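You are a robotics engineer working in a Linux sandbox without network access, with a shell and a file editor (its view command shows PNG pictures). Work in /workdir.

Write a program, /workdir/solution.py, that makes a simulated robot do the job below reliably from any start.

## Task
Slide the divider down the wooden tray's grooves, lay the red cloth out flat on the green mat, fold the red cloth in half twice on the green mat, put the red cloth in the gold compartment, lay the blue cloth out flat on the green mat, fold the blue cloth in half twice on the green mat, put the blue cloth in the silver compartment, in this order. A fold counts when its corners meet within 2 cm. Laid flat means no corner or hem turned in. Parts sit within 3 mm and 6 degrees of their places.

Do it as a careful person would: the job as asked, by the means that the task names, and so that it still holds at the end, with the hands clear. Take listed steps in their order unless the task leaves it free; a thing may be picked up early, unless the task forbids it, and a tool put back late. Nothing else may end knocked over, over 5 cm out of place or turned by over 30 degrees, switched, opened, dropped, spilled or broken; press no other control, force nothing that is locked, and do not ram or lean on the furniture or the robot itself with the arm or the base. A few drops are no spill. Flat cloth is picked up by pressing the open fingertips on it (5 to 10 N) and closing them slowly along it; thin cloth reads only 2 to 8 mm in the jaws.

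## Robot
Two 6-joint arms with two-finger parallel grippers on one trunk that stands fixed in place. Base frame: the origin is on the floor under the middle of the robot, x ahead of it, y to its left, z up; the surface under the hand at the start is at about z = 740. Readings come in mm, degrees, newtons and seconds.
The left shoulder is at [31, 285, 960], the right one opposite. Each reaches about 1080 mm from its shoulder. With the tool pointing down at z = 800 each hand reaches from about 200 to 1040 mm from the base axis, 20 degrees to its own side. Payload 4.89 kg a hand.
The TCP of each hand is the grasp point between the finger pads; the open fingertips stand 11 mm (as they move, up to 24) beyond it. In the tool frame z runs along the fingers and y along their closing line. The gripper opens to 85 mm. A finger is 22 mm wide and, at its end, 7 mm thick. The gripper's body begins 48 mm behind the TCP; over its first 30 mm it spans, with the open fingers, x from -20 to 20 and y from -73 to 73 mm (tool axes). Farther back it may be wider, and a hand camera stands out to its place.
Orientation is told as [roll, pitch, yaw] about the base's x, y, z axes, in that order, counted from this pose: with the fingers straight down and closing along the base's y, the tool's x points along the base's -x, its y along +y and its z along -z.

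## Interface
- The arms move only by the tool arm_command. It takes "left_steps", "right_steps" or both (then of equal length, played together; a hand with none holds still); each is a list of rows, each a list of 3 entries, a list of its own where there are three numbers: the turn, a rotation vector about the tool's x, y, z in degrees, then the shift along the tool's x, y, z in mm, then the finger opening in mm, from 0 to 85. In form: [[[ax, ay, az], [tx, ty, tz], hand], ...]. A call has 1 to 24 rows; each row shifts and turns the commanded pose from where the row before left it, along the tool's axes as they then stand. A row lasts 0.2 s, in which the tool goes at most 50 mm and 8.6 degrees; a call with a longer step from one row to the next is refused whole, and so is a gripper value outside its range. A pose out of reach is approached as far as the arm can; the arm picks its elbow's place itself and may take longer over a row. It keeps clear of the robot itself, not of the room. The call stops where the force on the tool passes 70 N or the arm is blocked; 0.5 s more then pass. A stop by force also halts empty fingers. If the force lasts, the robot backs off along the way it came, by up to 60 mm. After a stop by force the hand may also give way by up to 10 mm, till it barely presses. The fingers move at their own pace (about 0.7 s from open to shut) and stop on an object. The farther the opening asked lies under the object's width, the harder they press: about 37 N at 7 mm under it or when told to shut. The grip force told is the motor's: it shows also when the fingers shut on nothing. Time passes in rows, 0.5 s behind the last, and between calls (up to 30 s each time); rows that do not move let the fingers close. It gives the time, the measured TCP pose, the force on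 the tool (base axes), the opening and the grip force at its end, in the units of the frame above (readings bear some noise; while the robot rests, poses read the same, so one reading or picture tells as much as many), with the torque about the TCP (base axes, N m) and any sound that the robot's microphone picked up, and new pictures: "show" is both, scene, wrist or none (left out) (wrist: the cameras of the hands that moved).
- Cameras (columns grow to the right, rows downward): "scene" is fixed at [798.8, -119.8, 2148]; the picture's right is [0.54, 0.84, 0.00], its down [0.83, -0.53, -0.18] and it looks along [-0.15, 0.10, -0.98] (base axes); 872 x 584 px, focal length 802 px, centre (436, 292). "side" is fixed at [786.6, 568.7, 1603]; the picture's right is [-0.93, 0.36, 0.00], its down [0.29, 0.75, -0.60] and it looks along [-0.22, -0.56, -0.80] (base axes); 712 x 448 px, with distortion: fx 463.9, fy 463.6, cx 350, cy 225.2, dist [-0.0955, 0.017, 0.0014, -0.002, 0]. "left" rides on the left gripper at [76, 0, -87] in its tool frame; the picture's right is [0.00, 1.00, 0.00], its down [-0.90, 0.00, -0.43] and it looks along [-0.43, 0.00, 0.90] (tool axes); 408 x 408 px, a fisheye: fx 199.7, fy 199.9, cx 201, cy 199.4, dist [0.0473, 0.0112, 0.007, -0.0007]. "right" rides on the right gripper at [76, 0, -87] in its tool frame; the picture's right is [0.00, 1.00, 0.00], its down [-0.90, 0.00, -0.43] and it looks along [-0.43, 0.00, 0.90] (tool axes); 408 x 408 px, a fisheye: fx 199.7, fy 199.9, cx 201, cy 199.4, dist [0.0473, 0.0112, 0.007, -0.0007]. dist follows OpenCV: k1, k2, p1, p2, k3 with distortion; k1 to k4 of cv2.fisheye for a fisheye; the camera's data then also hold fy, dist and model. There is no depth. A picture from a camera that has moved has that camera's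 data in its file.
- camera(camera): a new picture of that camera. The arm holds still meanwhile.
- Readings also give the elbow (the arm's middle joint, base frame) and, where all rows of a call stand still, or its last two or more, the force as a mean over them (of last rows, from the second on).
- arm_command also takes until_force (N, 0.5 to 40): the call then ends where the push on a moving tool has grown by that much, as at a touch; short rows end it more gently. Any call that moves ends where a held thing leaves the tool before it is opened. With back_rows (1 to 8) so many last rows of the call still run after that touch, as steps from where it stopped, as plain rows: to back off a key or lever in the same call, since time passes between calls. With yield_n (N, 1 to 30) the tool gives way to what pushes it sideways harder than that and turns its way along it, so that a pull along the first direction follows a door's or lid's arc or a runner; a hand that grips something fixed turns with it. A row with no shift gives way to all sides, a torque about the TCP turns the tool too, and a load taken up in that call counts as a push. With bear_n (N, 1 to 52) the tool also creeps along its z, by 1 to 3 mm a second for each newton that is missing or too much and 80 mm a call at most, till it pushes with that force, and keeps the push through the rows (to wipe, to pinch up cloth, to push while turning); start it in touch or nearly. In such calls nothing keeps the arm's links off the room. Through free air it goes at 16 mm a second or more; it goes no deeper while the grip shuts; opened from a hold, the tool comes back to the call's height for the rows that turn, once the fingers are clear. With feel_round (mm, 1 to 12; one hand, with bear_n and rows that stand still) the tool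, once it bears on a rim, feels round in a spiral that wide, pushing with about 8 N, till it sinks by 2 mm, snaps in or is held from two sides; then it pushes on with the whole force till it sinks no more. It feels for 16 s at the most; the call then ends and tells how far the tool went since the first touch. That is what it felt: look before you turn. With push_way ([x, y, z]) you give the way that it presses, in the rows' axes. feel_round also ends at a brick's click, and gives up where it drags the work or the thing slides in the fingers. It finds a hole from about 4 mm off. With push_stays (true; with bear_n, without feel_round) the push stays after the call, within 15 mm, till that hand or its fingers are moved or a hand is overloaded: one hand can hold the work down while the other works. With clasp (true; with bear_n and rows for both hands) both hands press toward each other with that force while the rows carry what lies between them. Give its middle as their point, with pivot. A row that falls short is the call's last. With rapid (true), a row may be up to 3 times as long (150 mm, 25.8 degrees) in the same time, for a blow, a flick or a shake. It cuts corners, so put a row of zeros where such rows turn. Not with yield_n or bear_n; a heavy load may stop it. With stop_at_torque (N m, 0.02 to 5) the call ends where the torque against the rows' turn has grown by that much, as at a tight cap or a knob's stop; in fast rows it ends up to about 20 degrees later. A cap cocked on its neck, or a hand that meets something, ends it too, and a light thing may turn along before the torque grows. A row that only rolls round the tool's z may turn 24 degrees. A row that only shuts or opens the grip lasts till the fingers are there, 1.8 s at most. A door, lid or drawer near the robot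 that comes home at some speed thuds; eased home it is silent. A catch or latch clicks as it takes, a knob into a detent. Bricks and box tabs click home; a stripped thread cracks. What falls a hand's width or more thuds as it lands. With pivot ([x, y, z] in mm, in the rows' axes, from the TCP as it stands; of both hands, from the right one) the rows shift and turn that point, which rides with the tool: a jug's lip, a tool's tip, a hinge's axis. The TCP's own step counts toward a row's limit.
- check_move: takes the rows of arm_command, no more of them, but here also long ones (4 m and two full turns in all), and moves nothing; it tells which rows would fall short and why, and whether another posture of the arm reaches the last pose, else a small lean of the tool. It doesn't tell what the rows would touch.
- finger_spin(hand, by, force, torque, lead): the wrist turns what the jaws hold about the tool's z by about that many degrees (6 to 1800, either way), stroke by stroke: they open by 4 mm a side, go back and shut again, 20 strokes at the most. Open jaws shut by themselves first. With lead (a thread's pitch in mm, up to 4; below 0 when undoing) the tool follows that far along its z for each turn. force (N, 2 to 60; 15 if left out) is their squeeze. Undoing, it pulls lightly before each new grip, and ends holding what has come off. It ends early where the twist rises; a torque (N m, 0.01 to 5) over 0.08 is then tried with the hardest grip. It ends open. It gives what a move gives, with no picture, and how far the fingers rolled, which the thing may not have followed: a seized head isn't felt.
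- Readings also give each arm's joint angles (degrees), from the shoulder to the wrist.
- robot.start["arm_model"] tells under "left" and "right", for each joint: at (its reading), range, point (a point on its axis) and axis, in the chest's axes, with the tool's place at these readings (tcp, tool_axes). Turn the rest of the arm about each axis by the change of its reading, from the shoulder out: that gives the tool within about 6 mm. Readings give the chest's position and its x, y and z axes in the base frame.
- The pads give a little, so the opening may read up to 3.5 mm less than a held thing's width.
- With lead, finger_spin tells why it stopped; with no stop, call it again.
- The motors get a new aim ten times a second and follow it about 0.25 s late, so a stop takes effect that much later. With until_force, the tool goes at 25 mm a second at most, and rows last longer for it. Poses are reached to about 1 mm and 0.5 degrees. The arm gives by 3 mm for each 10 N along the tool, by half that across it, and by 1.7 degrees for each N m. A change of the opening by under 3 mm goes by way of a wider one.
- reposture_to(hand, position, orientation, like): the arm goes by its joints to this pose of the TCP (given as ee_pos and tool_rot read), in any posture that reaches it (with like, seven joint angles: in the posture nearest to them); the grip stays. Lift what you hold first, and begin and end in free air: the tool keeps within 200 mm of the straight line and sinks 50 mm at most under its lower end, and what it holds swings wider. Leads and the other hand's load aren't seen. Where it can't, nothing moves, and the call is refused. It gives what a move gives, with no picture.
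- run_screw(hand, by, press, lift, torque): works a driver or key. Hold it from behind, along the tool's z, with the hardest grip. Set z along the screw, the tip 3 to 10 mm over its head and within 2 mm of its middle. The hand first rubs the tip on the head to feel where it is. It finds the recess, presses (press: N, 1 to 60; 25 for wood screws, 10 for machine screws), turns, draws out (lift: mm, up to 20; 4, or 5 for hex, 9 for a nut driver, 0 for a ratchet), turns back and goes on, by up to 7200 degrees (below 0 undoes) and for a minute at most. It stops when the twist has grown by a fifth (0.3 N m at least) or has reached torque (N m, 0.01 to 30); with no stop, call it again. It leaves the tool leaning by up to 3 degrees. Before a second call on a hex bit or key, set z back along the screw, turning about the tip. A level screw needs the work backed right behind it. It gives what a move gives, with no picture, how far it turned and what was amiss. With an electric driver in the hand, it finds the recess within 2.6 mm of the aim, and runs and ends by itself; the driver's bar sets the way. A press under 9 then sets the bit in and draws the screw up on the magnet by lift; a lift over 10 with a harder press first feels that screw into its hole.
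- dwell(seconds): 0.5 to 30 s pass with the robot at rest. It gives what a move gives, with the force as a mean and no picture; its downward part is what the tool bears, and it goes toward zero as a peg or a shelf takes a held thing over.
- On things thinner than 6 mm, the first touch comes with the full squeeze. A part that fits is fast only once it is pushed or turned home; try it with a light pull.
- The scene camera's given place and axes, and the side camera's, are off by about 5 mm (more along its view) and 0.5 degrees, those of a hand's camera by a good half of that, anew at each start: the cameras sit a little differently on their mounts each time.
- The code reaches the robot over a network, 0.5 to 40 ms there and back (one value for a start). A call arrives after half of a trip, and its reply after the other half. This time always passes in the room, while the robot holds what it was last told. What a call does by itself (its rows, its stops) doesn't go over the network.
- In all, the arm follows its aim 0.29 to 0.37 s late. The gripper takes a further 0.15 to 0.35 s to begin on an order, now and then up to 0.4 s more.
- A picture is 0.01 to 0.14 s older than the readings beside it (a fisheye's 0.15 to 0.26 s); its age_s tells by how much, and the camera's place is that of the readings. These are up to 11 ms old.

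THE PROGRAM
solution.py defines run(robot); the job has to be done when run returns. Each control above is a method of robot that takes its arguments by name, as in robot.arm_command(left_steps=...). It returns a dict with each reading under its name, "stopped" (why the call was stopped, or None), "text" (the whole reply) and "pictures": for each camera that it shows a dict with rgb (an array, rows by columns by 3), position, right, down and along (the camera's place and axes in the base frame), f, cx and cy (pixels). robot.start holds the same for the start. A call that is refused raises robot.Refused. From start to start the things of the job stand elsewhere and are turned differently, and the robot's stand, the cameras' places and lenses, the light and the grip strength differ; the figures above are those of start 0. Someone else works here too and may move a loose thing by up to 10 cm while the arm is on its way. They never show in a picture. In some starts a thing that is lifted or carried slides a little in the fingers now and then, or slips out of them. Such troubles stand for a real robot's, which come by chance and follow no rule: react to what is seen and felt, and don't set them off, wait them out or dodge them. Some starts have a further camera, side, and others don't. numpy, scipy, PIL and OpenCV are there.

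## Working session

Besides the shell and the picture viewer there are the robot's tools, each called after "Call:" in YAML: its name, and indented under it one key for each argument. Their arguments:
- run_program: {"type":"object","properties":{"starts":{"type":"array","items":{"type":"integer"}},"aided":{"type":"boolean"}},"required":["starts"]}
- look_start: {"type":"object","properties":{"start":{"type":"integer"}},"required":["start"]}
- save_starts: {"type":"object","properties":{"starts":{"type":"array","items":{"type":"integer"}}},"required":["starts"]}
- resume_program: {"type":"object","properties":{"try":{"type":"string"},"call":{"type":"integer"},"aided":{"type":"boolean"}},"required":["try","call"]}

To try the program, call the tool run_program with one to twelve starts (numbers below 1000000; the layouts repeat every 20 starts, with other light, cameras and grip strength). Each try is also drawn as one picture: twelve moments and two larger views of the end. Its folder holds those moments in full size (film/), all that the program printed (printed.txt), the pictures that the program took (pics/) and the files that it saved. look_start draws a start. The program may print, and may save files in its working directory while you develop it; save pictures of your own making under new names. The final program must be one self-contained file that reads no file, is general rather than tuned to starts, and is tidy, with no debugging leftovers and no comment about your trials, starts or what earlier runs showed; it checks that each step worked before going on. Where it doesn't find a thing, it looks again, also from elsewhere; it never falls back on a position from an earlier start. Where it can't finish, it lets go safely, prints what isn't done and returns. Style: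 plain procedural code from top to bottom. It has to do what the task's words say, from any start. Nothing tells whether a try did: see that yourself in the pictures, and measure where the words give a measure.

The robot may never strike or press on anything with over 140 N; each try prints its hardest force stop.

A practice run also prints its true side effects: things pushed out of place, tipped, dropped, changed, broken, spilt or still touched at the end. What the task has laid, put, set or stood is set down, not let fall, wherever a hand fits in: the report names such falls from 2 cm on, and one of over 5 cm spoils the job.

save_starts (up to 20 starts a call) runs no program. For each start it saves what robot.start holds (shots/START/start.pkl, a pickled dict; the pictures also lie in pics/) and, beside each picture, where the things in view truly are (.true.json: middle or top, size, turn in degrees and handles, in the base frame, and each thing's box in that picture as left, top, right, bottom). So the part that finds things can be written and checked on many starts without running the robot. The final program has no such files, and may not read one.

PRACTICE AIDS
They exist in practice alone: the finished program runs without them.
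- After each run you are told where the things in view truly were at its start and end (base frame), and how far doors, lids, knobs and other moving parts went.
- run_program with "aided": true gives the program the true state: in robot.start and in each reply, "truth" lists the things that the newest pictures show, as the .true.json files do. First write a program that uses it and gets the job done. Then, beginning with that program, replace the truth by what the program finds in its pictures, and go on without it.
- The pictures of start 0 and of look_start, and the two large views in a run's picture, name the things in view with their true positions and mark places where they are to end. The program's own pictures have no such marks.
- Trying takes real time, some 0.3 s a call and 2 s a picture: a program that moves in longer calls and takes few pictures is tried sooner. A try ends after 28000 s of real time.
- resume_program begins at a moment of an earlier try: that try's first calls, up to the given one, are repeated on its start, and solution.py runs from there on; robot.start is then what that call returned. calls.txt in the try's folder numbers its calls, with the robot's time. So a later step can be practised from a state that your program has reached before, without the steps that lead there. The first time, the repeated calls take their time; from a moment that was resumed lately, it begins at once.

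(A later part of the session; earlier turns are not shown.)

Call:
run_program:
  starts: [0,1,2,3,4,6,7,8,11]
  aided: true

```text
start 0: the program ran to its end; ended at 146 s after 89 calls; force stops 0; side effects: none; picture: runs/032_start0/film.png
truly, at the start (base frame, mm): dark divider middle [853.0, 51.0, 767.0], turned -119.0 degrees; red cloth middle [553.0, -291.0, 758.0]; green mat top [614.0, 15.0, 741.0], turned -90.0 degrees; gold compartment top [527.0, 330.0, 745.0], turned -90.0 degrees; blue cloth middle [728.0, -291.0, 757.0]; silver compartment top [701.0, 330.0, 745.0], turned -90.0 degrees; wooden cloth tray middle [614.0, 330.0, 760.0], turned -90.0 degrees; scrap tray middle [649.0, -510.0, 751.0], turned -90.0 degrees; knurled filter nut middle [639.0, -660.0, 847.0], turned -90.0 degrees; filter cover middle [639.0, -660.0, 802.0], turned -90.0 degrees; clogged cartridge middle [534.0, -560.0, 763.0], turned -90.0 degrees; purple case middle [589.0, 495.0, 753.0], turned -97.0 degrees; white case middle [679.0, 490.0, 753.0], turned -85.0 degrees; filter leaflet middle [948.0, -660.0, 873.0], turned -90.0 degrees; slotted block middle [853.0, 51.0, 747.0], turned -119.0 degrees
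truly, at the end (base frame, mm): dark divider middle [613.0, 334.0, 768.0], turned -90.0 degrees; red cloth middle [553.0, -291.0, 758.0]; green mat top [614.0, 15.0, 741.0], turned -90.0 degrees; gold compartment top [525.0, 334.0, 745.0], turned -90.0 degrees; blue cloth middle [728.0, -291.0, 757.0]; silver compartment top [699.0, 334.0, 745.0], turned -90.0 degrees; purple case middle [589.0, 495.0, 753.0], turned -97.0 degrees; clogged cartridge middle [534.0, -560.0, 763.0], turned -90.0 degrees; wooden cloth tray middle [612.0, 334.0, 760.0], turned -90.0 degrees; scrap tray middle [649.0, -510.0, 751.0], turned -90.0 degrees; white case middle [679.0, 490.0, 753.0], turned -85.0 degrees; mailer right front ear middle [506.0, 580.0, 741.0], turned to 0.0 degrees (shut 90.0, open 0.0); knurled filter nut middle [639.0, -660.0, 847.0], turned -90.0 degrees; mailer right side middle [582.0, 580.0, 741.0], turned to 0.0 degrees (shut 90.0, open 0.0); filter cover middle [639.0, -660.0, 802.0], turned -90.0 degrees; mailer right back ear middle [657.0, 580.0, 741.0], turned to 0.0 degrees (shut 90.0, open 0.0)
truly, parts that move: mailer right front ear turns from 90 (shut) to 0 (open) degrees: 0 at the start, 0 to 0 on the way, 0 at the end; mailer right side turns from 90 (shut) to 0 (open) degrees: 0 at the start, 0 to 0 on the way, 0 at the end; mailer right back ear turns from 90 (shut) to 0 (open) degrees: 0 at the start, 0 to 0 on the way, 0 at the end; mailer right lid wing turns from 90 (shut) to 0 (open) degrees: 0 at the start, 0 to 0 on the way, 0 at the end; mailer front wall turns from 90 (shut) to 0 (open) degrees: -0 at the start, -0 to -0 on the way, -0 at the end; mailer wall top turns from 90 (shut) to 0 (open) degrees: -0 at the start, -0 to -0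 on the way, -0 at the end

start 1: the program ran to its end; ended at 170 s after 94 calls; force stops 0; side effects: none; picture: runs/032_start1/film.png
truly, at the start (base frame, mm): dark divider middle [840.0, 78.0, 767.0], turned -72.0 degrees; red cloth middle [553.0, -291.0, 758.0]; green mat top [614.0, 15.0, 741.0], turned -90.0 degrees; gold compartment top [527.0, 330.0, 745.0], turned -90.0 degrees; blue cloth middle [729.0, -291.0, 757.0]; silver compartment top [701.0, 330.0, 745.0], turned -90.0 degrees; scrap tray middle [649.0, -510.0, 751.0], turned -90.0 degrees; wooden cloth tray middle [614.0, 330.0, 760.0], turned -90.0 degrees; clogged cartridge middle [534.0, -560.0, 763.0], turned -90.0 degrees; knurled filter nut middle [639.0, -660.0, 847.0], turned -90.0 degrees; filter cover middle [639.0, -660.0, 802.0], turned -90.0 degrees; purple case middle [589.0, 495.0, 753.0], turned -97.0 degrees; slotted block middle [840.0, 78.0, 747.0], turned -72.0 degrees
truly, at the end (base frame, mm): dark divider middle [614.0, 334.0, 768.0], turned 90.0 degrees; red cloth middle [553.0, -291.0, 758.0]; green mat top [614.0, 15.0, 741.0], turned -90.0 degrees; gold compartment top [527.0, 334.0, 745.0], turned -90.0 degrees; blue cloth middle [729.0, -291.0, 757.0]; silver compartment top [701.0, 334.0, 745.0], turned -90.0 degrees; purple case middle [589.0, 495.0, 753.0], turned -97.0 degrees; clogged cartridge middle [534.0, -560.0, 763.0], turned -90.0 degrees; wooden cloth tray middle [614.0, 334.0, 760.0], turned -90.0 degrees; scrap tray middle [649.0, -510.0, 751.0], turned -90.0 degrees; white case middle [679.0, 490.0, 753.0], turned -85.0 degrees; mailer right front ear middle [506.0, 580.0, 741.0], turned to 0.0 degrees (shut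 90.0, open 0.0); knurled filter nut middle [639.0, -660.0, 847.0], turned -90.0 degrees; mailer right side middle [582.0, 580.0, 741.0], turned to 0.0 degrees (shut 90.0, open 0.0); filter cover middle [639.0, -660.0, 802.0], turned -90.0 degrees; mailer right back ear middle [657.0, 580.0, 741.0], turned to 0.0 degrees (shut 90.0, open 0.0)
truly, parts that move: mailer right front ear turns from 90 (shut) to 0 (open) degrees: 0 at the start, 0 to 0 on the way, 0 at the end; mailer right side turns from 90 (shut) to 0 (open) degrees: 0 at the start, 0 to 0 on the way, 0 at the end; mailer right back ear turns from 90 (shut) to 0 (open) degrees: 0 at the start, 0 to 0 on the way, 0 at the end; mailer right lid wing turns from 90 (shut) to 0 (open) degrees: 0 at the start, 0 to 0 on the way, 0 at the end; mailer front wall turns from 90 (shut) to 0 (open) degrees: -0 at the start, -0 to -0 on the way, -0 at the end; mailer wall top turns from 90 (shut) to 0 (open) degrees: -0 at the start, -0 to -0 on the way, -0 at the end; mailer inner wall turns from 90 (shut) to 0 (open) degrees: -0 at the start, -0 to -0 on the way, -0 at the end

start 2: the program ran to its end; ended at 125 s after 80 calls; force stops 0; side effects: none; picture: runs/032_start2/film.png
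truly, at the start (base frame, mm): dark divider middle [830.0, 71.0, 767.0], turned -85.0 degrees; red cloth middle [553.0, -291.0, 758.0]; green mat top [614.0, 15.0, 741.0], turned -90.0 degrees; gold compartment top [527.0, 330.0, 745.0], turned -90.0 degrees; blue cloth middle [728.0, -291.0, 757.0]; silver compartment top [701.0, 330.0, 745.0], turned -90.0 degrees; wooden cloth tray middle [614.0, 330.0, 760.0], turned -90.0 degrees; scrap tray middle [649.0, -510.0, 751.0], turned -90.0 degrees; clogged cartridge middle [534.0, -560.0, 763.0], turned -90.0 degrees; knurled filter nut middle [639.0, -660.0, 847.0], turned -90.0 degrees; filter cover middle [639.0, -660.0, 802.0], turned -90.0 degrees; purple case middle [589.0, 495.0, 753.0], turned -97.0 degrees
truly, at the end (base frame, mm): dark divider middle [613.0, 332.0, 768.0], turned -90.0 degrees; red cloth middle [553.0, -291.0, 758.0]; green mat top [614.0, 15.0, 741.0], turned -90.0 degrees; gold compartment top [526.0, 332.0, 745.0], turned -90.0 degrees; blue cloth middle [728.0, -291.0, 757.0]; silver compartment top [700.0, 333.0, 745.0], turned -90.0 degrees; purple case middle [589.0, 495.0, 753.0], turned -97.0 degrees; clogged cartridge middle [534.0, -560.0, 763.0], turned -90.0 degrees; wooden cloth tray middle [613.0, 332.0, 760.0], turned -90.0 degrees; scrap tray middle [649.0, -510.0, 751.0], turned -90.0 degrees; white case middle [679.0, 490.0, 753.0], turned -85.0 degrees; mailer right front ear middle [506.0, 580.0, 741.0], turned to 0.0 degrees (shut 90.0, open 0.0); knurled filter nut middle [639.0, -660.0, 847.0], turned -90.0 degrees; mailer right side middle [582.0, 580.0, 741.0], turned to 0.0 degrees (shut 90.0, open 0.0); filter cover middle [639.0, -660.0, 802.0], turned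 -90.0 degrees; mailer right back ear middle [657.0, 580.0, 741.0], turned to 0.0 degrees (shut 90.0, open 0.0)
truly, parts that move: mailer right front ear turns from 90 (shut) to 0 (open) degrees: 0 at the start, 0 to 0 on the way, 0 at the end; mailer right side turns from 90 (shut) to 0 (open) degrees: 0 at the start, 0 to 0 on the way, 0 at the end; mailer right back ear turns from 90 (shut) to 0 (open) degrees: 0 at the start, 0 to 0 on the way, 0 at the end; mailer right lid wing turns from 90 (shut) to 0 (open) degrees: 0 at the start, 0 to 0 on the way, 0 at the end; mailer front wall turns from 90 (shut) to 0 (open) degrees: -0 at the start, -0 to -0 on the way, -0 at the end; mailer wall top turns from 90 (shut) to 0 (open) degrees: -0 at the start, -0 to -0 on the way, -0 at the end; mailer inner wall turns from 90 (shut) to 0 (open) degrees: -0 at the start, -0 to -0 on the way, -0 at the end

start 3: the program ran to its end; ended at 144 s after 92 calls; force stops 0; side effects: none; picture: runs/032_start3/film.png
truly, at the start (base frame, mm): dark divider middle [841.0, 115.0, 767.0], turned -69.0 degrees; red cloth middle [553.0, -291.0, 758.0]; green mat top [614.0, 15.0, 741.0], turned -90.0 degrees; gold compartment top [527.0, 330.0, 745.0], turned -90.0 degrees; blue cloth middle [729.0, -291.0, 757.0]; silver compartment top [701.0, 330.0, 745.0], turned -90.0 degrees; wooden cloth tray middle [614.0, 330.0, 760.0], turned -90.0 degrees; scrap tray middle [649.0, -510.0, 751.0], turned -90.0 degrees; slotted block middle [841.0, 115.0, 747.0], turned -69.0 degrees; white case middle [679.0, 490.0, 753.0], turned -85.0 degrees; clogged cartridge middle [534.0, -560.0, 763.0], turned -90.0 degrees; purple case middle [589.0, 495.0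, 753.0], turned -97.0 degrees; knurled filter nut middle [639.0, -660.0, 847.0], turned -90.0 degrees; filter cover middle [639.0, -660.0, 802.0], turned -90.0 degrees; mailer right back ear middle [657.0, 580.0, 741.0], turned to 0.0 degrees (shut 90.0, open 0.0); mailer right lid wing middle [730.0, 590.0, 741.0], turned to 0.0 degrees (shut 90.0, open 0.0)
truly, at the end (base frame, mm): dark divider middle [613.0, 333.0, 768.0], turned -90.0 degrees; red cloth middle [553.0, -291.0, 758.0]; green mat top [614.0, 15.0, 741.0], turned -90.0 degrees; gold compartment top [527.0, 333.0, 745.0], turned -90.0 degrees; blue cloth middle [729.0, -291.0, 757.0]; silver compartment top [701.0, 333.0, 745.0], turned -90.0 degrees; purple case middle [589.0, 495.0, 753.0], turned -97.0 degrees; clogged cartridge middle [534.0, -560.0, 763.0], turned -90.0 degrees; wooden cloth tray middle [614.0, 333.0, 760.0], turned -90.0 degrees; scrap tray middle [649.0, -510.0, 751.0], turned -90.0 degrees; white case middle [679.0, 490.0, 753.0], turned -85.0 degrees; mailer right front ear middle [506.0, 580.0, 741.0], turned to 0.0 degrees (shut 90.0, open 0.0); knurled filter nut middle [639.0, -660.0, 847.0], turned -90.0 degrees; mailer right side middle [582.0, 580.0, 741.0], turned to 0.0 degrees (shut 90.0, open 0.0); filter cover middle [639.0, -660.0, 802.0], turned -90.0 degrees; mailer right back ear middle [657.0, 580.0, 741.0], turned to 0.0 degrees (shut 90.0, open 0.0)
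truly, parts that move: mailer right back ear turns from 90 (shut) to 0 (open) degrees: 0 at the start, 0 to 0 on the way, 0 at the end; mailer right lid wing turns from 90 (shut) to 0 (open) degrees: 0 at the start, 0 to 0 on the way, 0 at the end; mailer right front ear turns from 90 (shut) to 0 (open) degrees: 0 at the start, 0 to 0 on the way, 0 at the end; mailer right side turns from 90 (shut) to 0 (open) degrees: 0 at the start, 0 to 0 on the way, 0 at the end; mailer front wall turns from 90 (shut) to 0 (open) degrees: -0 at the start, -0 to -0 on the way, -0 at the end; mailer wall top turns from 90 (shut) to 0 (open) degrees: -0 at the start, -0 to -0 on the way, -0 at the end; mailer inner wall turns from 90 (shut) to 0 (open) degrees: -0 at the start, -0 to -0 on the way, -0 at the end

start 4: the program ran to its end; ended at 142 s after 87 calls; force stops 0; side effects: none; picture: runs/032_start4/film.png
truly, at the start (base frame, mm): dark divider middle [835.0, 177.0, 767.0], turned -103.0 degrees; red cloth middle [553.0, -291.0, 758.0]; green mat top [614.0, 15.0, 741.0], turned -90.0 degrees; gold compartment top [527.0, 330.0, 745.0], turned -90.0 degrees; blue cloth middle [728.0, -291.0, 757.0]; silver compartment top [701.0, 330.0, 745.0], turned -90.0 degrees; wooden cloth tray middle [614.0, 330.0, 760.0], turned -90.0 degrees; scrap tray middle [649.0, -510.0, 751.0], turned -90.0 degrees; slotted block middle [835.0, 177.0, 747.0], turned -103.0 degrees; clogged cartridge middle [534.0, -560.0, 763.0], turned -90.0 degrees; knurled filter nut middle [639.0, -660.0, 847.0], turned -90.0 degrees; filter cover middle [639.0, -660.0, 802.0], turned -90.0 degrees; white case middle [679.0, 490.0, 753.0], turned -85.0 degrees; purple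 case middle [589.0, 495.0, 753.0], turned -97.0 degrees; mailer right back ear middle [657.0, 580.0, 741.0], turned to 0.0 degrees (shut 90.0, open 0.0); mailer right lid wing middle [730.0, 590.0, 741.0], turned to 0.0 degrees (shut 90.0, open 0.0)
truly, at the end (base frame, mm): dark divider middle [616.0, 332.0, 768.0], turned -90.0 degrees; red cloth middle [553.0, -291.0, 758.0]; green mat top [614.0, 15.0, 741.0], turned -90.0 degrees; gold compartment top [529.0, 332.0, 745.0], turned -90.0 degrees; blue cloth middle [728.0, -291.0, 757.0]; silver compartment top [703.0, 332.0, 745.0], turned -90.0 degrees; purple case middle [589.0, 495.0, 753.0], turned -97.0 degrees; clogged cartridge middle [534.0, -560.0, 763.0], turned -90.0 degrees; wooden cloth tray middle [616.0, 332.0, 760.0], turned -90.0 degrees; scrap tray middle [649.0, -510.0, 751.0], turned -90.0 degrees; white case middle [679.0, 490.0, 753.0], turned -85.0 degrees; mailer right front ear middle [506.0, 580.0, 741.0], turned to 0.0 degrees (shut 90.0, open 0.0); knurled filter nut middle [639.0, -660.0, 847.0], turned -90.0 degrees; mailer right side middle [582.0, 580.0, 741.0], turned to 0.0 degrees (shut 90.0, open 0.0); filter cover middle [639.0, -660.0, 802.0], turned -90.0 degrees; mailer right back ear middle [657.0, 580.0, 741.0], turned to 0.0 degrees (shut 90.0, open 0.0)
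truly, parts that move: mailer right back ear turns from 90 (shut) to 0 (open) degrees: 0 at the start, 0 to 0 on the way, 0 at the end; mailer right lid wing turns from 90 (shut) to 0 (open) degrees: 0 at the start, 0 to 0 on the way, 0 at the end; mailer right front ear turns from 90 (shut) to 0 (open) degrees: 0 at the start, 0 to 0 on the way, 0 at the end; mailer right side turns from 90 (shut) to 0 (open) degrees: 0 at the start, 0 to 0 on the way, 0 at the end; mailer front wall turns from 90 (shut) to 0 (open) degrees: -0 at the start, -0 to -0 on the way, -0 at the end; mailer wall top turns from 90 (shut) to 0 (open) degrees: -0 at the start, -0 to -0 on the way, -0 at the end

start 6: the program ran to its end; ended at 130 s after 82 calls; force stops 0; side effects: none; picture: runs/032_start6/film.png
truly, at the start (base frame, mm): dark divider middle [836.0, -5.0, 767.0], turned -74.0 degrees; red cloth middle [553.0, -291.0, 758.0]; green mat top [614.0, 15.0, 741.0], turned -90.0 degrees; gold compartment top [527.0, 330.0, 745.0], turned -90.0 degrees; blue cloth middle [729.0, -291.0, 757.0]; silver compartment top [701.0, 330.0, 745.0], turned -90.0 degrees; wooden cloth tray middle [614.0, 330.0, 760.0], turned -90.0 degrees; clogged cartridge middle [534.0, -560.0, 763.0], turned -90.0 degrees; scrap tray middle [649.0, -510.0, 751.0], turned -90.0 degrees; purple case middle [589.0, 495.0, 753.0], turned -97.0 degrees; knurled filter nut middle [639.0, -660.0, 847.0], turned -90.0 degrees; slotted block middle [836.0, -5.0, 747.0], turned -74.0 degrees; white case middle [679.0, 490.0, 753.0], turned -85.0 degrees; filter cover middle [639.0, -660.0, 802.0], turned -90.0 degrees
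truly, at the end (base frame, mm): dark divider middle [612.0, 334.0, 768.0], turned -90.0 degrees; red cloth middle [553.0, -291.0, 758.0]; green mat top [614.0, 15.0, 741.0], turned -90.0 degrees; gold compartment top [526.0, 334.0, 745.0], turned -90.0 degrees; blue cloth middle [729.0, -291.0, 757.0]; silver compartment top [700.0, 334.0, 745.0], turned -90.0 degrees; purple case middle [589.0, 495.0, 753.0], turned -97.0 degrees; clogged cartridge middle [534.0, -560.0, 763.0], turned -90.0 degrees; wooden cloth tray middle [613.0, 334.0, 760.0], turned -90.0 degrees; scrap tray middle [649.0, -510.0, 751.0], turned -90.0 degrees; white case middle [679.0, 490.0, 753.0], turned -85.0 degrees; mailer right front ear middle [506.0, 580.0, 741.0], turned to 0.0 degrees (shut 90.0, open 0.0); knurled filter nut middle [639.0, -660.0, 847.0], turned -90.0 degrees; mailer right side middle [582.0, 580.0, 741.0], turned to 0.0 degrees (shut 90.0, open 0.0); filter cover middle [639.0, -660.0, 802.0], turned -90.0 degrees; mailer right back ear middle [657.0, 580.0, 741.0], turned to 0.0 degrees (shut 90.0, open 0.0)
truly, parts that move: mailer right front ear turns from 90 (shut) to 0 (open) degrees: 0 at the start, 0 to 0 on the way, 0 at the end; mailer right side turns from 90 (shut) to 0 (open) degrees: 0 at the start, 0 to 0 on the way, 0 at the end; mailer right back ear turns from 90 (shut) to 0 (open) degrees: 0 at the start, 0 to 0 on the way, 0 at the end; mailer right lid wing turns from 90 (shut) to 0 (open) degrees: 0 at the start, 0 to 0 on the way, 0 at the end; mailer front wall turns from 90 (shut) to 0 (open) degrees: -0 at the start, -0 to -0 on the way, -0 at the end; mailer wall top turns from 90 (shut) to 0 (open) degrees: -0 at the start, -0 to -0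 on the way, -0 at the end; mailer inner wall turns from 90 (shut) to 0 (open) degrees: -0 at the start, -0 to -0 on the way, -0 at the end

start 7: the program ran to its end; ended at 125 s after 78 calls; force stops 0; side effects: none; picture: runs/032_start7/film.png
truly, at the start (base frame, mm): dark divider middle [860.0, 138.0, 767.0], turned -70.0 degrees; red cloth middle [553.0, -291.0, 758.0]; green mat top [614.0, 15.0, 741.0], turned -90.0 degrees; gold compartment top [527.0, 330.0, 745.0], turned -90.0 degrees; blue cloth middle [728.0, -291.0, 757.0]; silver compartment top [701.0, 330.0, 745.0], turned -90.0 degrees; mailer right front ear middle [506.0, 580.0, 741.0], turned to 0.0 degrees (shut 90.0, open 0.0); mailer inner wall middle [464.0, 695.0, 741.0], turned to -0.0 degrees (shut 90.0, open 0.0); mailer wall top middle [485.0, 695.0, 741.0], turned to -0.0 degrees (shut 90.0, open 0.0); mailer front wall middle [507.0, 695.0, 741.0], turned to -0.0 degrees (shut 90.0, open 0.0); mailer right side middle [582.0, 580.0, 741.0], turned to 0.0 degrees (shut 90.0, open 0.0); purple case middle [589.0, 495.0, 753.0], turned -97.0 degrees; mailer middle [582.0, 695.0, 741.0], turned -90.0 degrees; scrap tray middle [649.0, -510.0, 751.0], turned -90.0 degrees; mailer left front ear middle [506.0, 810.0, 741.0], turned to 0.0 degrees (shut 90.0, open 0.0); mailer right back ear middle [657.0, 580.0, 741.0], turned to 0.0 degrees (shut 90.0, open 0.0)
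truly, at the end (base frame, mm): dark divider middle [613.0, 330.0, 768.0], turned -90.0 degrees; red cloth middle [553.0, -291.0, 758.0]; green mat top [614.0, 15.0, 741.0], turned -90.0 degrees; gold compartment top [526.0, 330.0, 745.0], turned -90.0 degrees; blue cloth middle [728.0, -291.0, 757.0]; silver compartment top [700.0, 330.0, 745.0], turned -90.0 degrees; purple case middle [589.0, 495.0, 753.0], turned -97.0 degrees; clogged cartridge middle [534.0, -560.0, 763.0], turned -90.0 degrees; wooden cloth tray middle [613.0, 330.0, 760.0], turned -90.0 degrees; scrap tray middle [649.0, -510.0, 751.0], turned -90.0 degrees; white case middle [679.0, 490.0, 753.0], turned -85.0 degrees; mailer right front ear middle [506.0, 580.0, 741.0], turned to 0.0 degrees (shut 90.0, open 0.0); knurled filter nut middle [639.0, -660.0, 847.0], turned -90.0 degrees; mailer right side middle [582.0, 580.0, 741.0], turned to 0.0 degrees (shut 90.0, open 0.0); filter cover middle [639.0, -660.0, 802.0], turned -90.0 degrees; mailer right back ear middle [657.0, 580.0, 741.0], turned to 0.0 degrees (shut 90.0, open 0.0)
truly, parts that move: mailer right front ear turns from 90 (shut) to 0 (open) degrees: 0 at the start, 0 to 0 on the way, 0 at the end; mailer inner wall turns from 90 (shut) to 0 (open) degrees: -0 at the start, -0 to -0 on the way, -0 at the end; mailer wall top turns from 90 (shut) to 0 (open) degrees: -0 at the start, -0 to -0 on the way, -0 at the end; mailer front wall turns from 90 (shut) to 0 (open) degrees: -0 at the start, -0 to -0 on the way, -0 at the end; mailer right side turns from 90 (shut) to 0 (open) degrees: 0 at the start, 0 to 0 on the way, 0 at the end; mailer left front ear turns from 90 (shut) to 0 (open) degrees: 0 at the start, 0 to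 0 on the way, 0 at the end; mailer right back ear turns from 90 (shut) to 0 (open) degrees: 0 at the start, 0 to 0 on the way, 0 at the end; mailer right lid wing turns from 90 (shut) to 0 (open) degrees: 0 at the start, 0 to 0 on the way, 0 at the end

start 8: the program ran to its end; ended at 69 s after 43 calls; force stops 0; side effects: none; picture: runs/032_start8/film.png
truly, at the start (base frame, mm): dark divider middle [862.0, 191.0, 767.0], turned -64.0 degrees; red cloth middle [553.0, -291.0, 758.0]; green mat top [614.0, 15.0, 741.0], turned -90.0 degrees; gold compartment top [527.0, 330.0, 745.0], turned -90.0 degrees; blue cloth middle [728.0, -291.0, 757.0]; silver compartment top [701.0, 330.0, 745.0], turned -90.0 degrees; wooden cloth tray middle [614.0, 330.0, 760.0], turned -90.0 degrees; purple case middle [589.0, 495.0, 753.0], turned -97.0 degrees; scrap tray middle [649.0, -510.0, 751.0], turned -90.0 degrees; white case middle [679.0, 490.0, 753.0], turned -85.0 degrees; clogged cartridge middle [534.0, -560.0, 763.0], turned -90.0 degrees
truly, at the end (base frame, mm): dark divider middle [615.0, 331.0, 768.0], turned -90.0 degrees; red cloth middle [553.0, -291.0, 758.0]; green mat top [614.0, 15.0, 741.0], turned -90.0 degrees; gold compartment top [527.0, 332.0, 745.0], turned -90.0 degrees; blue cloth middle [728.0, -291.0, 757.0]; silver compartment top [701.0, 331.0, 745.0], turned -90.0 degrees; purple case middle [589.0, 495.0, 753.0], turned -97.0 degrees; clogged cartridge middle [534.0, -560.0, 763.0], turned -90.0 degrees; wooden cloth tray middle [614.0, 331.0, 760.0], turned -90.0 degrees; scrap tray middle [649.0, -510.0, 751.0], turned -90.0 degrees; white case middle [679.0, 490.0, 753.0], turned -85.0 degrees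; mailer right front ear middle [506.0, 580.0, 741.0], turned to 0.0 degrees (shut 90.0, open 0.0); knurled filter nut middle [639.0, -660.0, 847.0], turned -90.0 degrees; mailer right side middle [582.0, 580.0, 741.0], turned to 0.0 degrees (shut 90.0, open 0.0); filter cover middle [639.0, -660.0, 802.0], turned -90.0 degrees; mailer right back ear middle [657.0, 580.0, 741.0], turned to 0.0 degrees (shut 90.0, open 0.0)
truly, parts that move: mailer right front ear turns from 90 (shut) to 0 (open) degrees: 0 at the start, 0 to 0 on the way, 0 at the end; mailer right side turns from 90 (shut) to 0 (open) degrees: 0 at the start, 0 to 0 on the way, 0 at the end; mailer right back ear turns from 90 (shut) to 0 (open) degrees: 0 at the start, 0 to 0 on the way, 0 at the end; mailer right lid wing turns from 90 (shut) to 0 (open) degrees: 0 at the start, 0 to 0 on the way, 0 at the end; mailer front wall turns from 90 (shut) to 0 (open) degrees: -0 at the start, -0 to -0 on the way, -0 at the end; mailer wall top turns from 90 (shut) to 0 (open) degrees: -0 at the start, -0 to -0 on the way, -0 at the end

start 11: the program ran to its end; ended at 136 s after 86 calls; force stops 0; side effects: none; picture: runs/032_start11/film.png
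truly, at the start (base frame, mm): dark divider middle [827.0, 27.0, 767.0], turned -85.0 degrees; red cloth middle [553.0, -291.0, 758.0]; green mat top [614.0, 15.0, 741.0], turned -90.0 degrees; gold compartment top [527.0, 330.0, 745.0], turned -90.0 degrees; blue cloth middle [728.0, -291.0, 757.0]; silver compartment top [701.0, 330.0, 745.0], turned -90.0 degrees; scrap tray middle [649.0, -510.0, 751.0], turned -90.0 degrees; wooden cloth tray middle [614.0, 330.0, 760.0], turned -90.0 degrees; clogged cartridge middle [534.0, -560.0, 763.0], turned -90.0 degrees; knurled filter nut middle [639.0, -660.0, 847.0], turned -90.0 degrees
truly, at the end (base frame, mm): dark divider middle [614.0, 332.0, 768.0], turned -90.0 degrees; red cloth middle [553.0, -291.0, 758.0]; green mat top [614.0, 15.0, 741.0], turned -90.0 degrees; gold compartment top [527.0, 332.0, 745.0], turned -90.0 degrees; blue cloth middle [728.0, -291.0, 757.0]; silver compartment top [701.0, 333.0, 745.0], turned -90.0 degrees; purple case middle [589.0, 495.0, 753.0], turned -97.0 degrees; clogged cartridge middle [534.0, -560.0, 763.0], turned -90.0 degrees; wooden cloth tray middle [614.0, 333.0, 760.0], turned -90.0 degrees; scrap tray middle [649.0, -510.0, 751.0], turned -90.0 degrees; white case middle [679.0, 490.0, 753.0], turned -85.0 degrees; mailer right front ear middle [506.0, 580.0, 741.0], turned to 0.0 degrees (shut 90.0, open 0.0); knurled filter nut middle [639.0, -660.0, 847.0], turned -90.0 degrees; mailer right side middle [582.0, 580.0, 741.0], turned to 0.0 degrees (shut 90.0, open 0.0); filter cover middle [639.0, -660.0, 802.0], turned -90.0 degrees; mailer right back ear middle [657.0, 580.0, 741.0], turned to 0.0 degrees (shut 90.0, open 0.0)
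truly, parts that move: mailer right front ear turns from 90 (shut) to 0 (open) degrees: 0 at the start, 0 to 0 on the way, 0 at the end; mailer right side turns from 90 (shut) to 0 (open) degrees: 0 at the start, 0 to 0 on the way, 0 at the end; mailer right back ear turns from 90 (shut) to 0 (open) degrees: 0 at the start, 0 to 0 on the way, 0 at the end; mailer right lid wing turns from 90 (shut) to 0 (open) degrees: 0 at the start, 0 to 0 on the way, 0 at the end; mailer front wall turns from 90 (shut) to 0 (open) degrees: -0 at the start, -0 to -0 on the way, -0 at the end; mailer wall top turns from 90 (shut) to 0 (open) degrees: -0 at the start, -0 to -0 on the way, -0 at the end; mailer inner wall turns from 90 (shut) to 0 (open) degrees: -0 at the start, -0 to -0 on the way, -0 at the end
```

```bash
cd /workdir; ls; ls src; wc -l src/*.py; cat build.sh; cat src/z_run.py; cat src/dbg.py; cat ed.py
```

```text
T.py
__pycache__
big.py
br.py
build.sh
bz.py
ce.py
cr.py
cu.py
dev
dims.py
dv.py
dz.py
ed.py
f2.py
f3.py
fa.py
fl.py
fo.py
fp.py
gg.py
gp.py
gq.py
gs.py
hd.py
hv.py
hz.py
hz2.py
jo.py
ld.py
li.py
ls.py
lv.py
lw.py
mo.py
mock.py
mont.py
ms.py
nc.py
no.py
oo.py
op.py
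ot.py
pc.py
pics
pk.py
pl.py
pp.py
pr.py
pt.py
pt2.py
pv.py
pz.py
qd.py
qe.py
qm.py
qv.py
qz.py
reach.py
runs
rz.py
seg.py
shots
sl.py
solution.py
sq.py
sr.py
src
ss.py
st.py
start0
summ.py
sw.py
tb.py
tg.py
tr.py
vm.py
a_base.py
a_base_019.py
b_cloth.py
b_cloth_012.py
b_cloth_013.py
b_cloth_014.py
b_cloth_015.py
b_cloth_015pre.py
b_cloth_016.py
b_cloth_019.py
b_cloth_020.py
b_cloth_021.py
b_cloth_023.py
b_cloth_024.py
b_cloth_025.py
b_cloth_026.py
b_cloth_027.py
b_cloth_028.py
b_cloth_029.py
b_cloth_030.py
c_tray.py
c_tray_015.py
c_tray_019.py
c_tray_030.py
dbg.py
e10.py
e13.py
e15.py
e17.py
e30.py
e31.py
e32.py
e9.py
e_t.py
z_run.py
   368 src/a_base.py
   354 src/a_base_019.py
   799 src/b_cloth.py
   488 src/b_cloth_012.py
   558 src/b_cloth_013.py
   606 src/b_cloth_014.py
   548 src/b_cloth_015.py
   544 src/b_cloth_015pre.py
   556 src/b_cloth_016.py
   596 src/b_cloth_019.py
   628 src/b_cloth_020.py
   639 src/b_cloth_021.py
   662 src/b_cloth_023.py
   723 src/b_cloth_024.py
   733 src/b_cloth_025.py
   746 src/b_cloth_026.py
   741 src/b_cloth_027.py
   794 src/b_cloth_028.py
   776 src/b_cloth_029.py
   803 src/b_cloth_030.py
   431 src/c_tray.py
   276 src/c_tray_015.py
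   375 src/c_tray_019.py
   389 src/c_tray_030.py
    45 src/dbg.py
    19 src/e10.py
    28 src/e13.py
    29 src/e15.py
    24 src/e17.py
    25 src/e30.py
    47 src/e31.py
    48 src/e32.py
    33 src/e9.py
    20 src/e_t.py
    29 src/z_run.py
 14480 total
#!/bin/bash
cd /workdir/src && cat a_base.py dbg.py "$@" > ../solution.py && python3 -m py_compile ../solution.py && echo built


def get_ready():
    """Finds the mat and the tray, and checks the hand cameras."""
    state['mat'] = search(mat_in)
    if state['mat'] is None:
        return False
    for hand in ('right', 'left'):
        calibrate(hand)
    feel_mat()
    return locate_tray()


def run(robot):
    begin(robot)
    steps = [('finding the mat and the tray', get_ready, ()),
             ('sliding the divider down its grooves', fit_divider, ()),
             ('folding the red cloth and putting it in the gold compartment', pack, ('red', -1)),
             ('folding the blue cloth and putting it in the silver compartment', pack, ('blue', 1))]
    try:
        while steps and steps[0][1](*steps[0][2]):
            steps.pop(0)
    except robot.Refused as refusal:
        print('The robot refused a move:', refusal)
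    except Exception:  #dbg
        log(traceback.format_exc())  #dbg
    let_go()
    for name, _, _ in steps:
        print('Not done:', name)
IDS = {(530.2, 182.0): 0, (530.0, 182.6): 1, (558.9, 203.3): 2, (680.9, 247.4): 3, (683.3, 234.6): 4, (526.0, 194.1): 5, (579.3, 181.5): 6, (397.5, 591.0): 7, (559.1, 234.7): 8, (583.7, 130.8): 9, (514.0, 223.3): 10, (542.5, 141.5): 11}  #dbg
def which(robot):  #dbg
    p = robot.start['left_ee_pos']  #dbg
    return IDS[min(IDS, key=lambda k: abs(k[0] - p[0]) + abs(k[1] - p[1]))]  #dbg
def truth(name):  #dbg
    return next((t for t in state['truth'] if t['name'] == name), None)  #dbg
def keep(picture, xy, colour, outline, tag, marks=()):  #dbg
    n = state['n'] = state.get('n', 0) + 1  #dbg
    t = truth(colour + ' cloth')  #dbg
    pickle.dump(dict(pic=picture, xy=xy, colour=colour, truth=t, tag=tag), open('v%02d.pkl' % n, 'wb'))  #dbg
    im = top_view(picture, xy, 280, 2)[:, :, ::-1].astype(np.uint8).copy()  #dbg
    for q in marks:  #dbg
        cv2.circle(im, tuple(int(v) for v in (q - xy + 280)[::-1]), 6, (0, 255, 255), 1)  #dbg
    cv2.putText(im, '%s %s' % (tag, '%.0f' % (t['top_z'] - 741) if t else ''), (100, 92), 0, 1.0, (0, 255, 255), 2)  #dbg
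    cv2.imwrite('v%02d.png' % n, im)  #dbg
    log('LOOK', n, tag, *(['area', area(outline), 'box', np.array(bounding_box(outline)[2:]), 'mid', bounding_box(outline)[0]] if outline is not None else []), *(['top', t['top_z']] if t else []))  #dbg
def film(hands, tag):  #dbg
    for h in hands:  #dbg
        pic = snap(h)  #dbg
        im = cv2.resize(pic['rgb'][140:270, 136:266, ::-1], (200, 200), interpolation=cv2.INTER_CUBIC)  #dbg
        im = (255 * (im / 255.0) ** 0.7).astype(np.uint8)  #dbg
        cv2.putText(im, '%s %s %.1f' % (h[0], tag, opening_of(h)), (2, 12), 0, 0.45, (0, 255, 255), 1)  #dbg
        n = state['c'] = state.get('c', 0) + 1  #dbg
        cv2.imwrite('c%02d_%s_%s.png' % (n, tag, h), im)  #dbg
def short(x):  #dbg
    if isinstance(x, (tuple, list)): return [short(y) for y in x]  #dbg
    return np.round(x, 3 if np.abs(x).max() <= 1 else 1).tolist() if isinstance(x, (np.ndarray, float, np.floating)) else x  #dbg
def save(picture, tag):  #dbg
    n = state['s'] = state.get('s', 0) + 1  #dbg
    pickle.dump(dict(pic=picture, z=state['z'], truth=state['truth']), open('s%02d_%s.pkl' % (n, tag), 'wb'))  #dbg
def variant(name, *choices):  #dbg
    if 'rng' not in state: state['rng'] = np.random.default_rng(int(abs(sum(state['robot'].start['left_ee_pos']) + sum(state['robot'].start['right_ee_pos'])) * 1000))  #dbg
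    c = choices[state['rng'].integers(len(choices))]  #dbg
    log('VARIANT', name, c)  #dbg
    return c  #dbg
def budget():  #dbg
    if state['reply']['clock'] > BUDGET: raise RuntimeError('budget')  #dbg
BUDGET = 150  #dbg
def closeup(xy, direction, lean, height, tag, off=22):  #dbg
    axes = tilted(across(heading(direction)), lean) @ down(direction - 180)  #dbg
    pose = tip_pose(xy + heading(direction) * off, height, axes, 85)  #dbg
    move({'left': [(pose[0] + [0, 0, 25], axes, 85), pose], 'right': [parked('right')] * 2}, rest=2)  #dbg
    n = state['q'] = state.get('q', 0) + 1  #dbg
    pickle.dump(dict(pic=snap('left'), xy=xy, direction=direction, lean=lean, look=state['n'], z=state['z']), open('q%03d_%s.pkl' % (n, tag), 'wb'))  #dbg
    move({'left': [shifted('left', z=30)]})  #dbg
import re
def sub(f,a,b,n=1):
    f='/workdir/src/'+f; s=open(f).read(); assert s.count(a)>=1,(f,a); assert n==0 or s.count(a)==n,(f,a,s.count(a)); open(f,'w').write(s.replace(a,b))
def subfn(f,name,new):
    f='/workdir/src/'+f; s=open(f).read(); m=re.search(r'^def %s\(.*?(?=^def |^# -----|^[A-Z_]+ = |\Z)'%name,s,re.S|re.M); assert m,name
    open(f,'w').write(s[:m.start()]+(new.strip('\n')+'\n\n\n' if new else '')+s[m.end():])
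```

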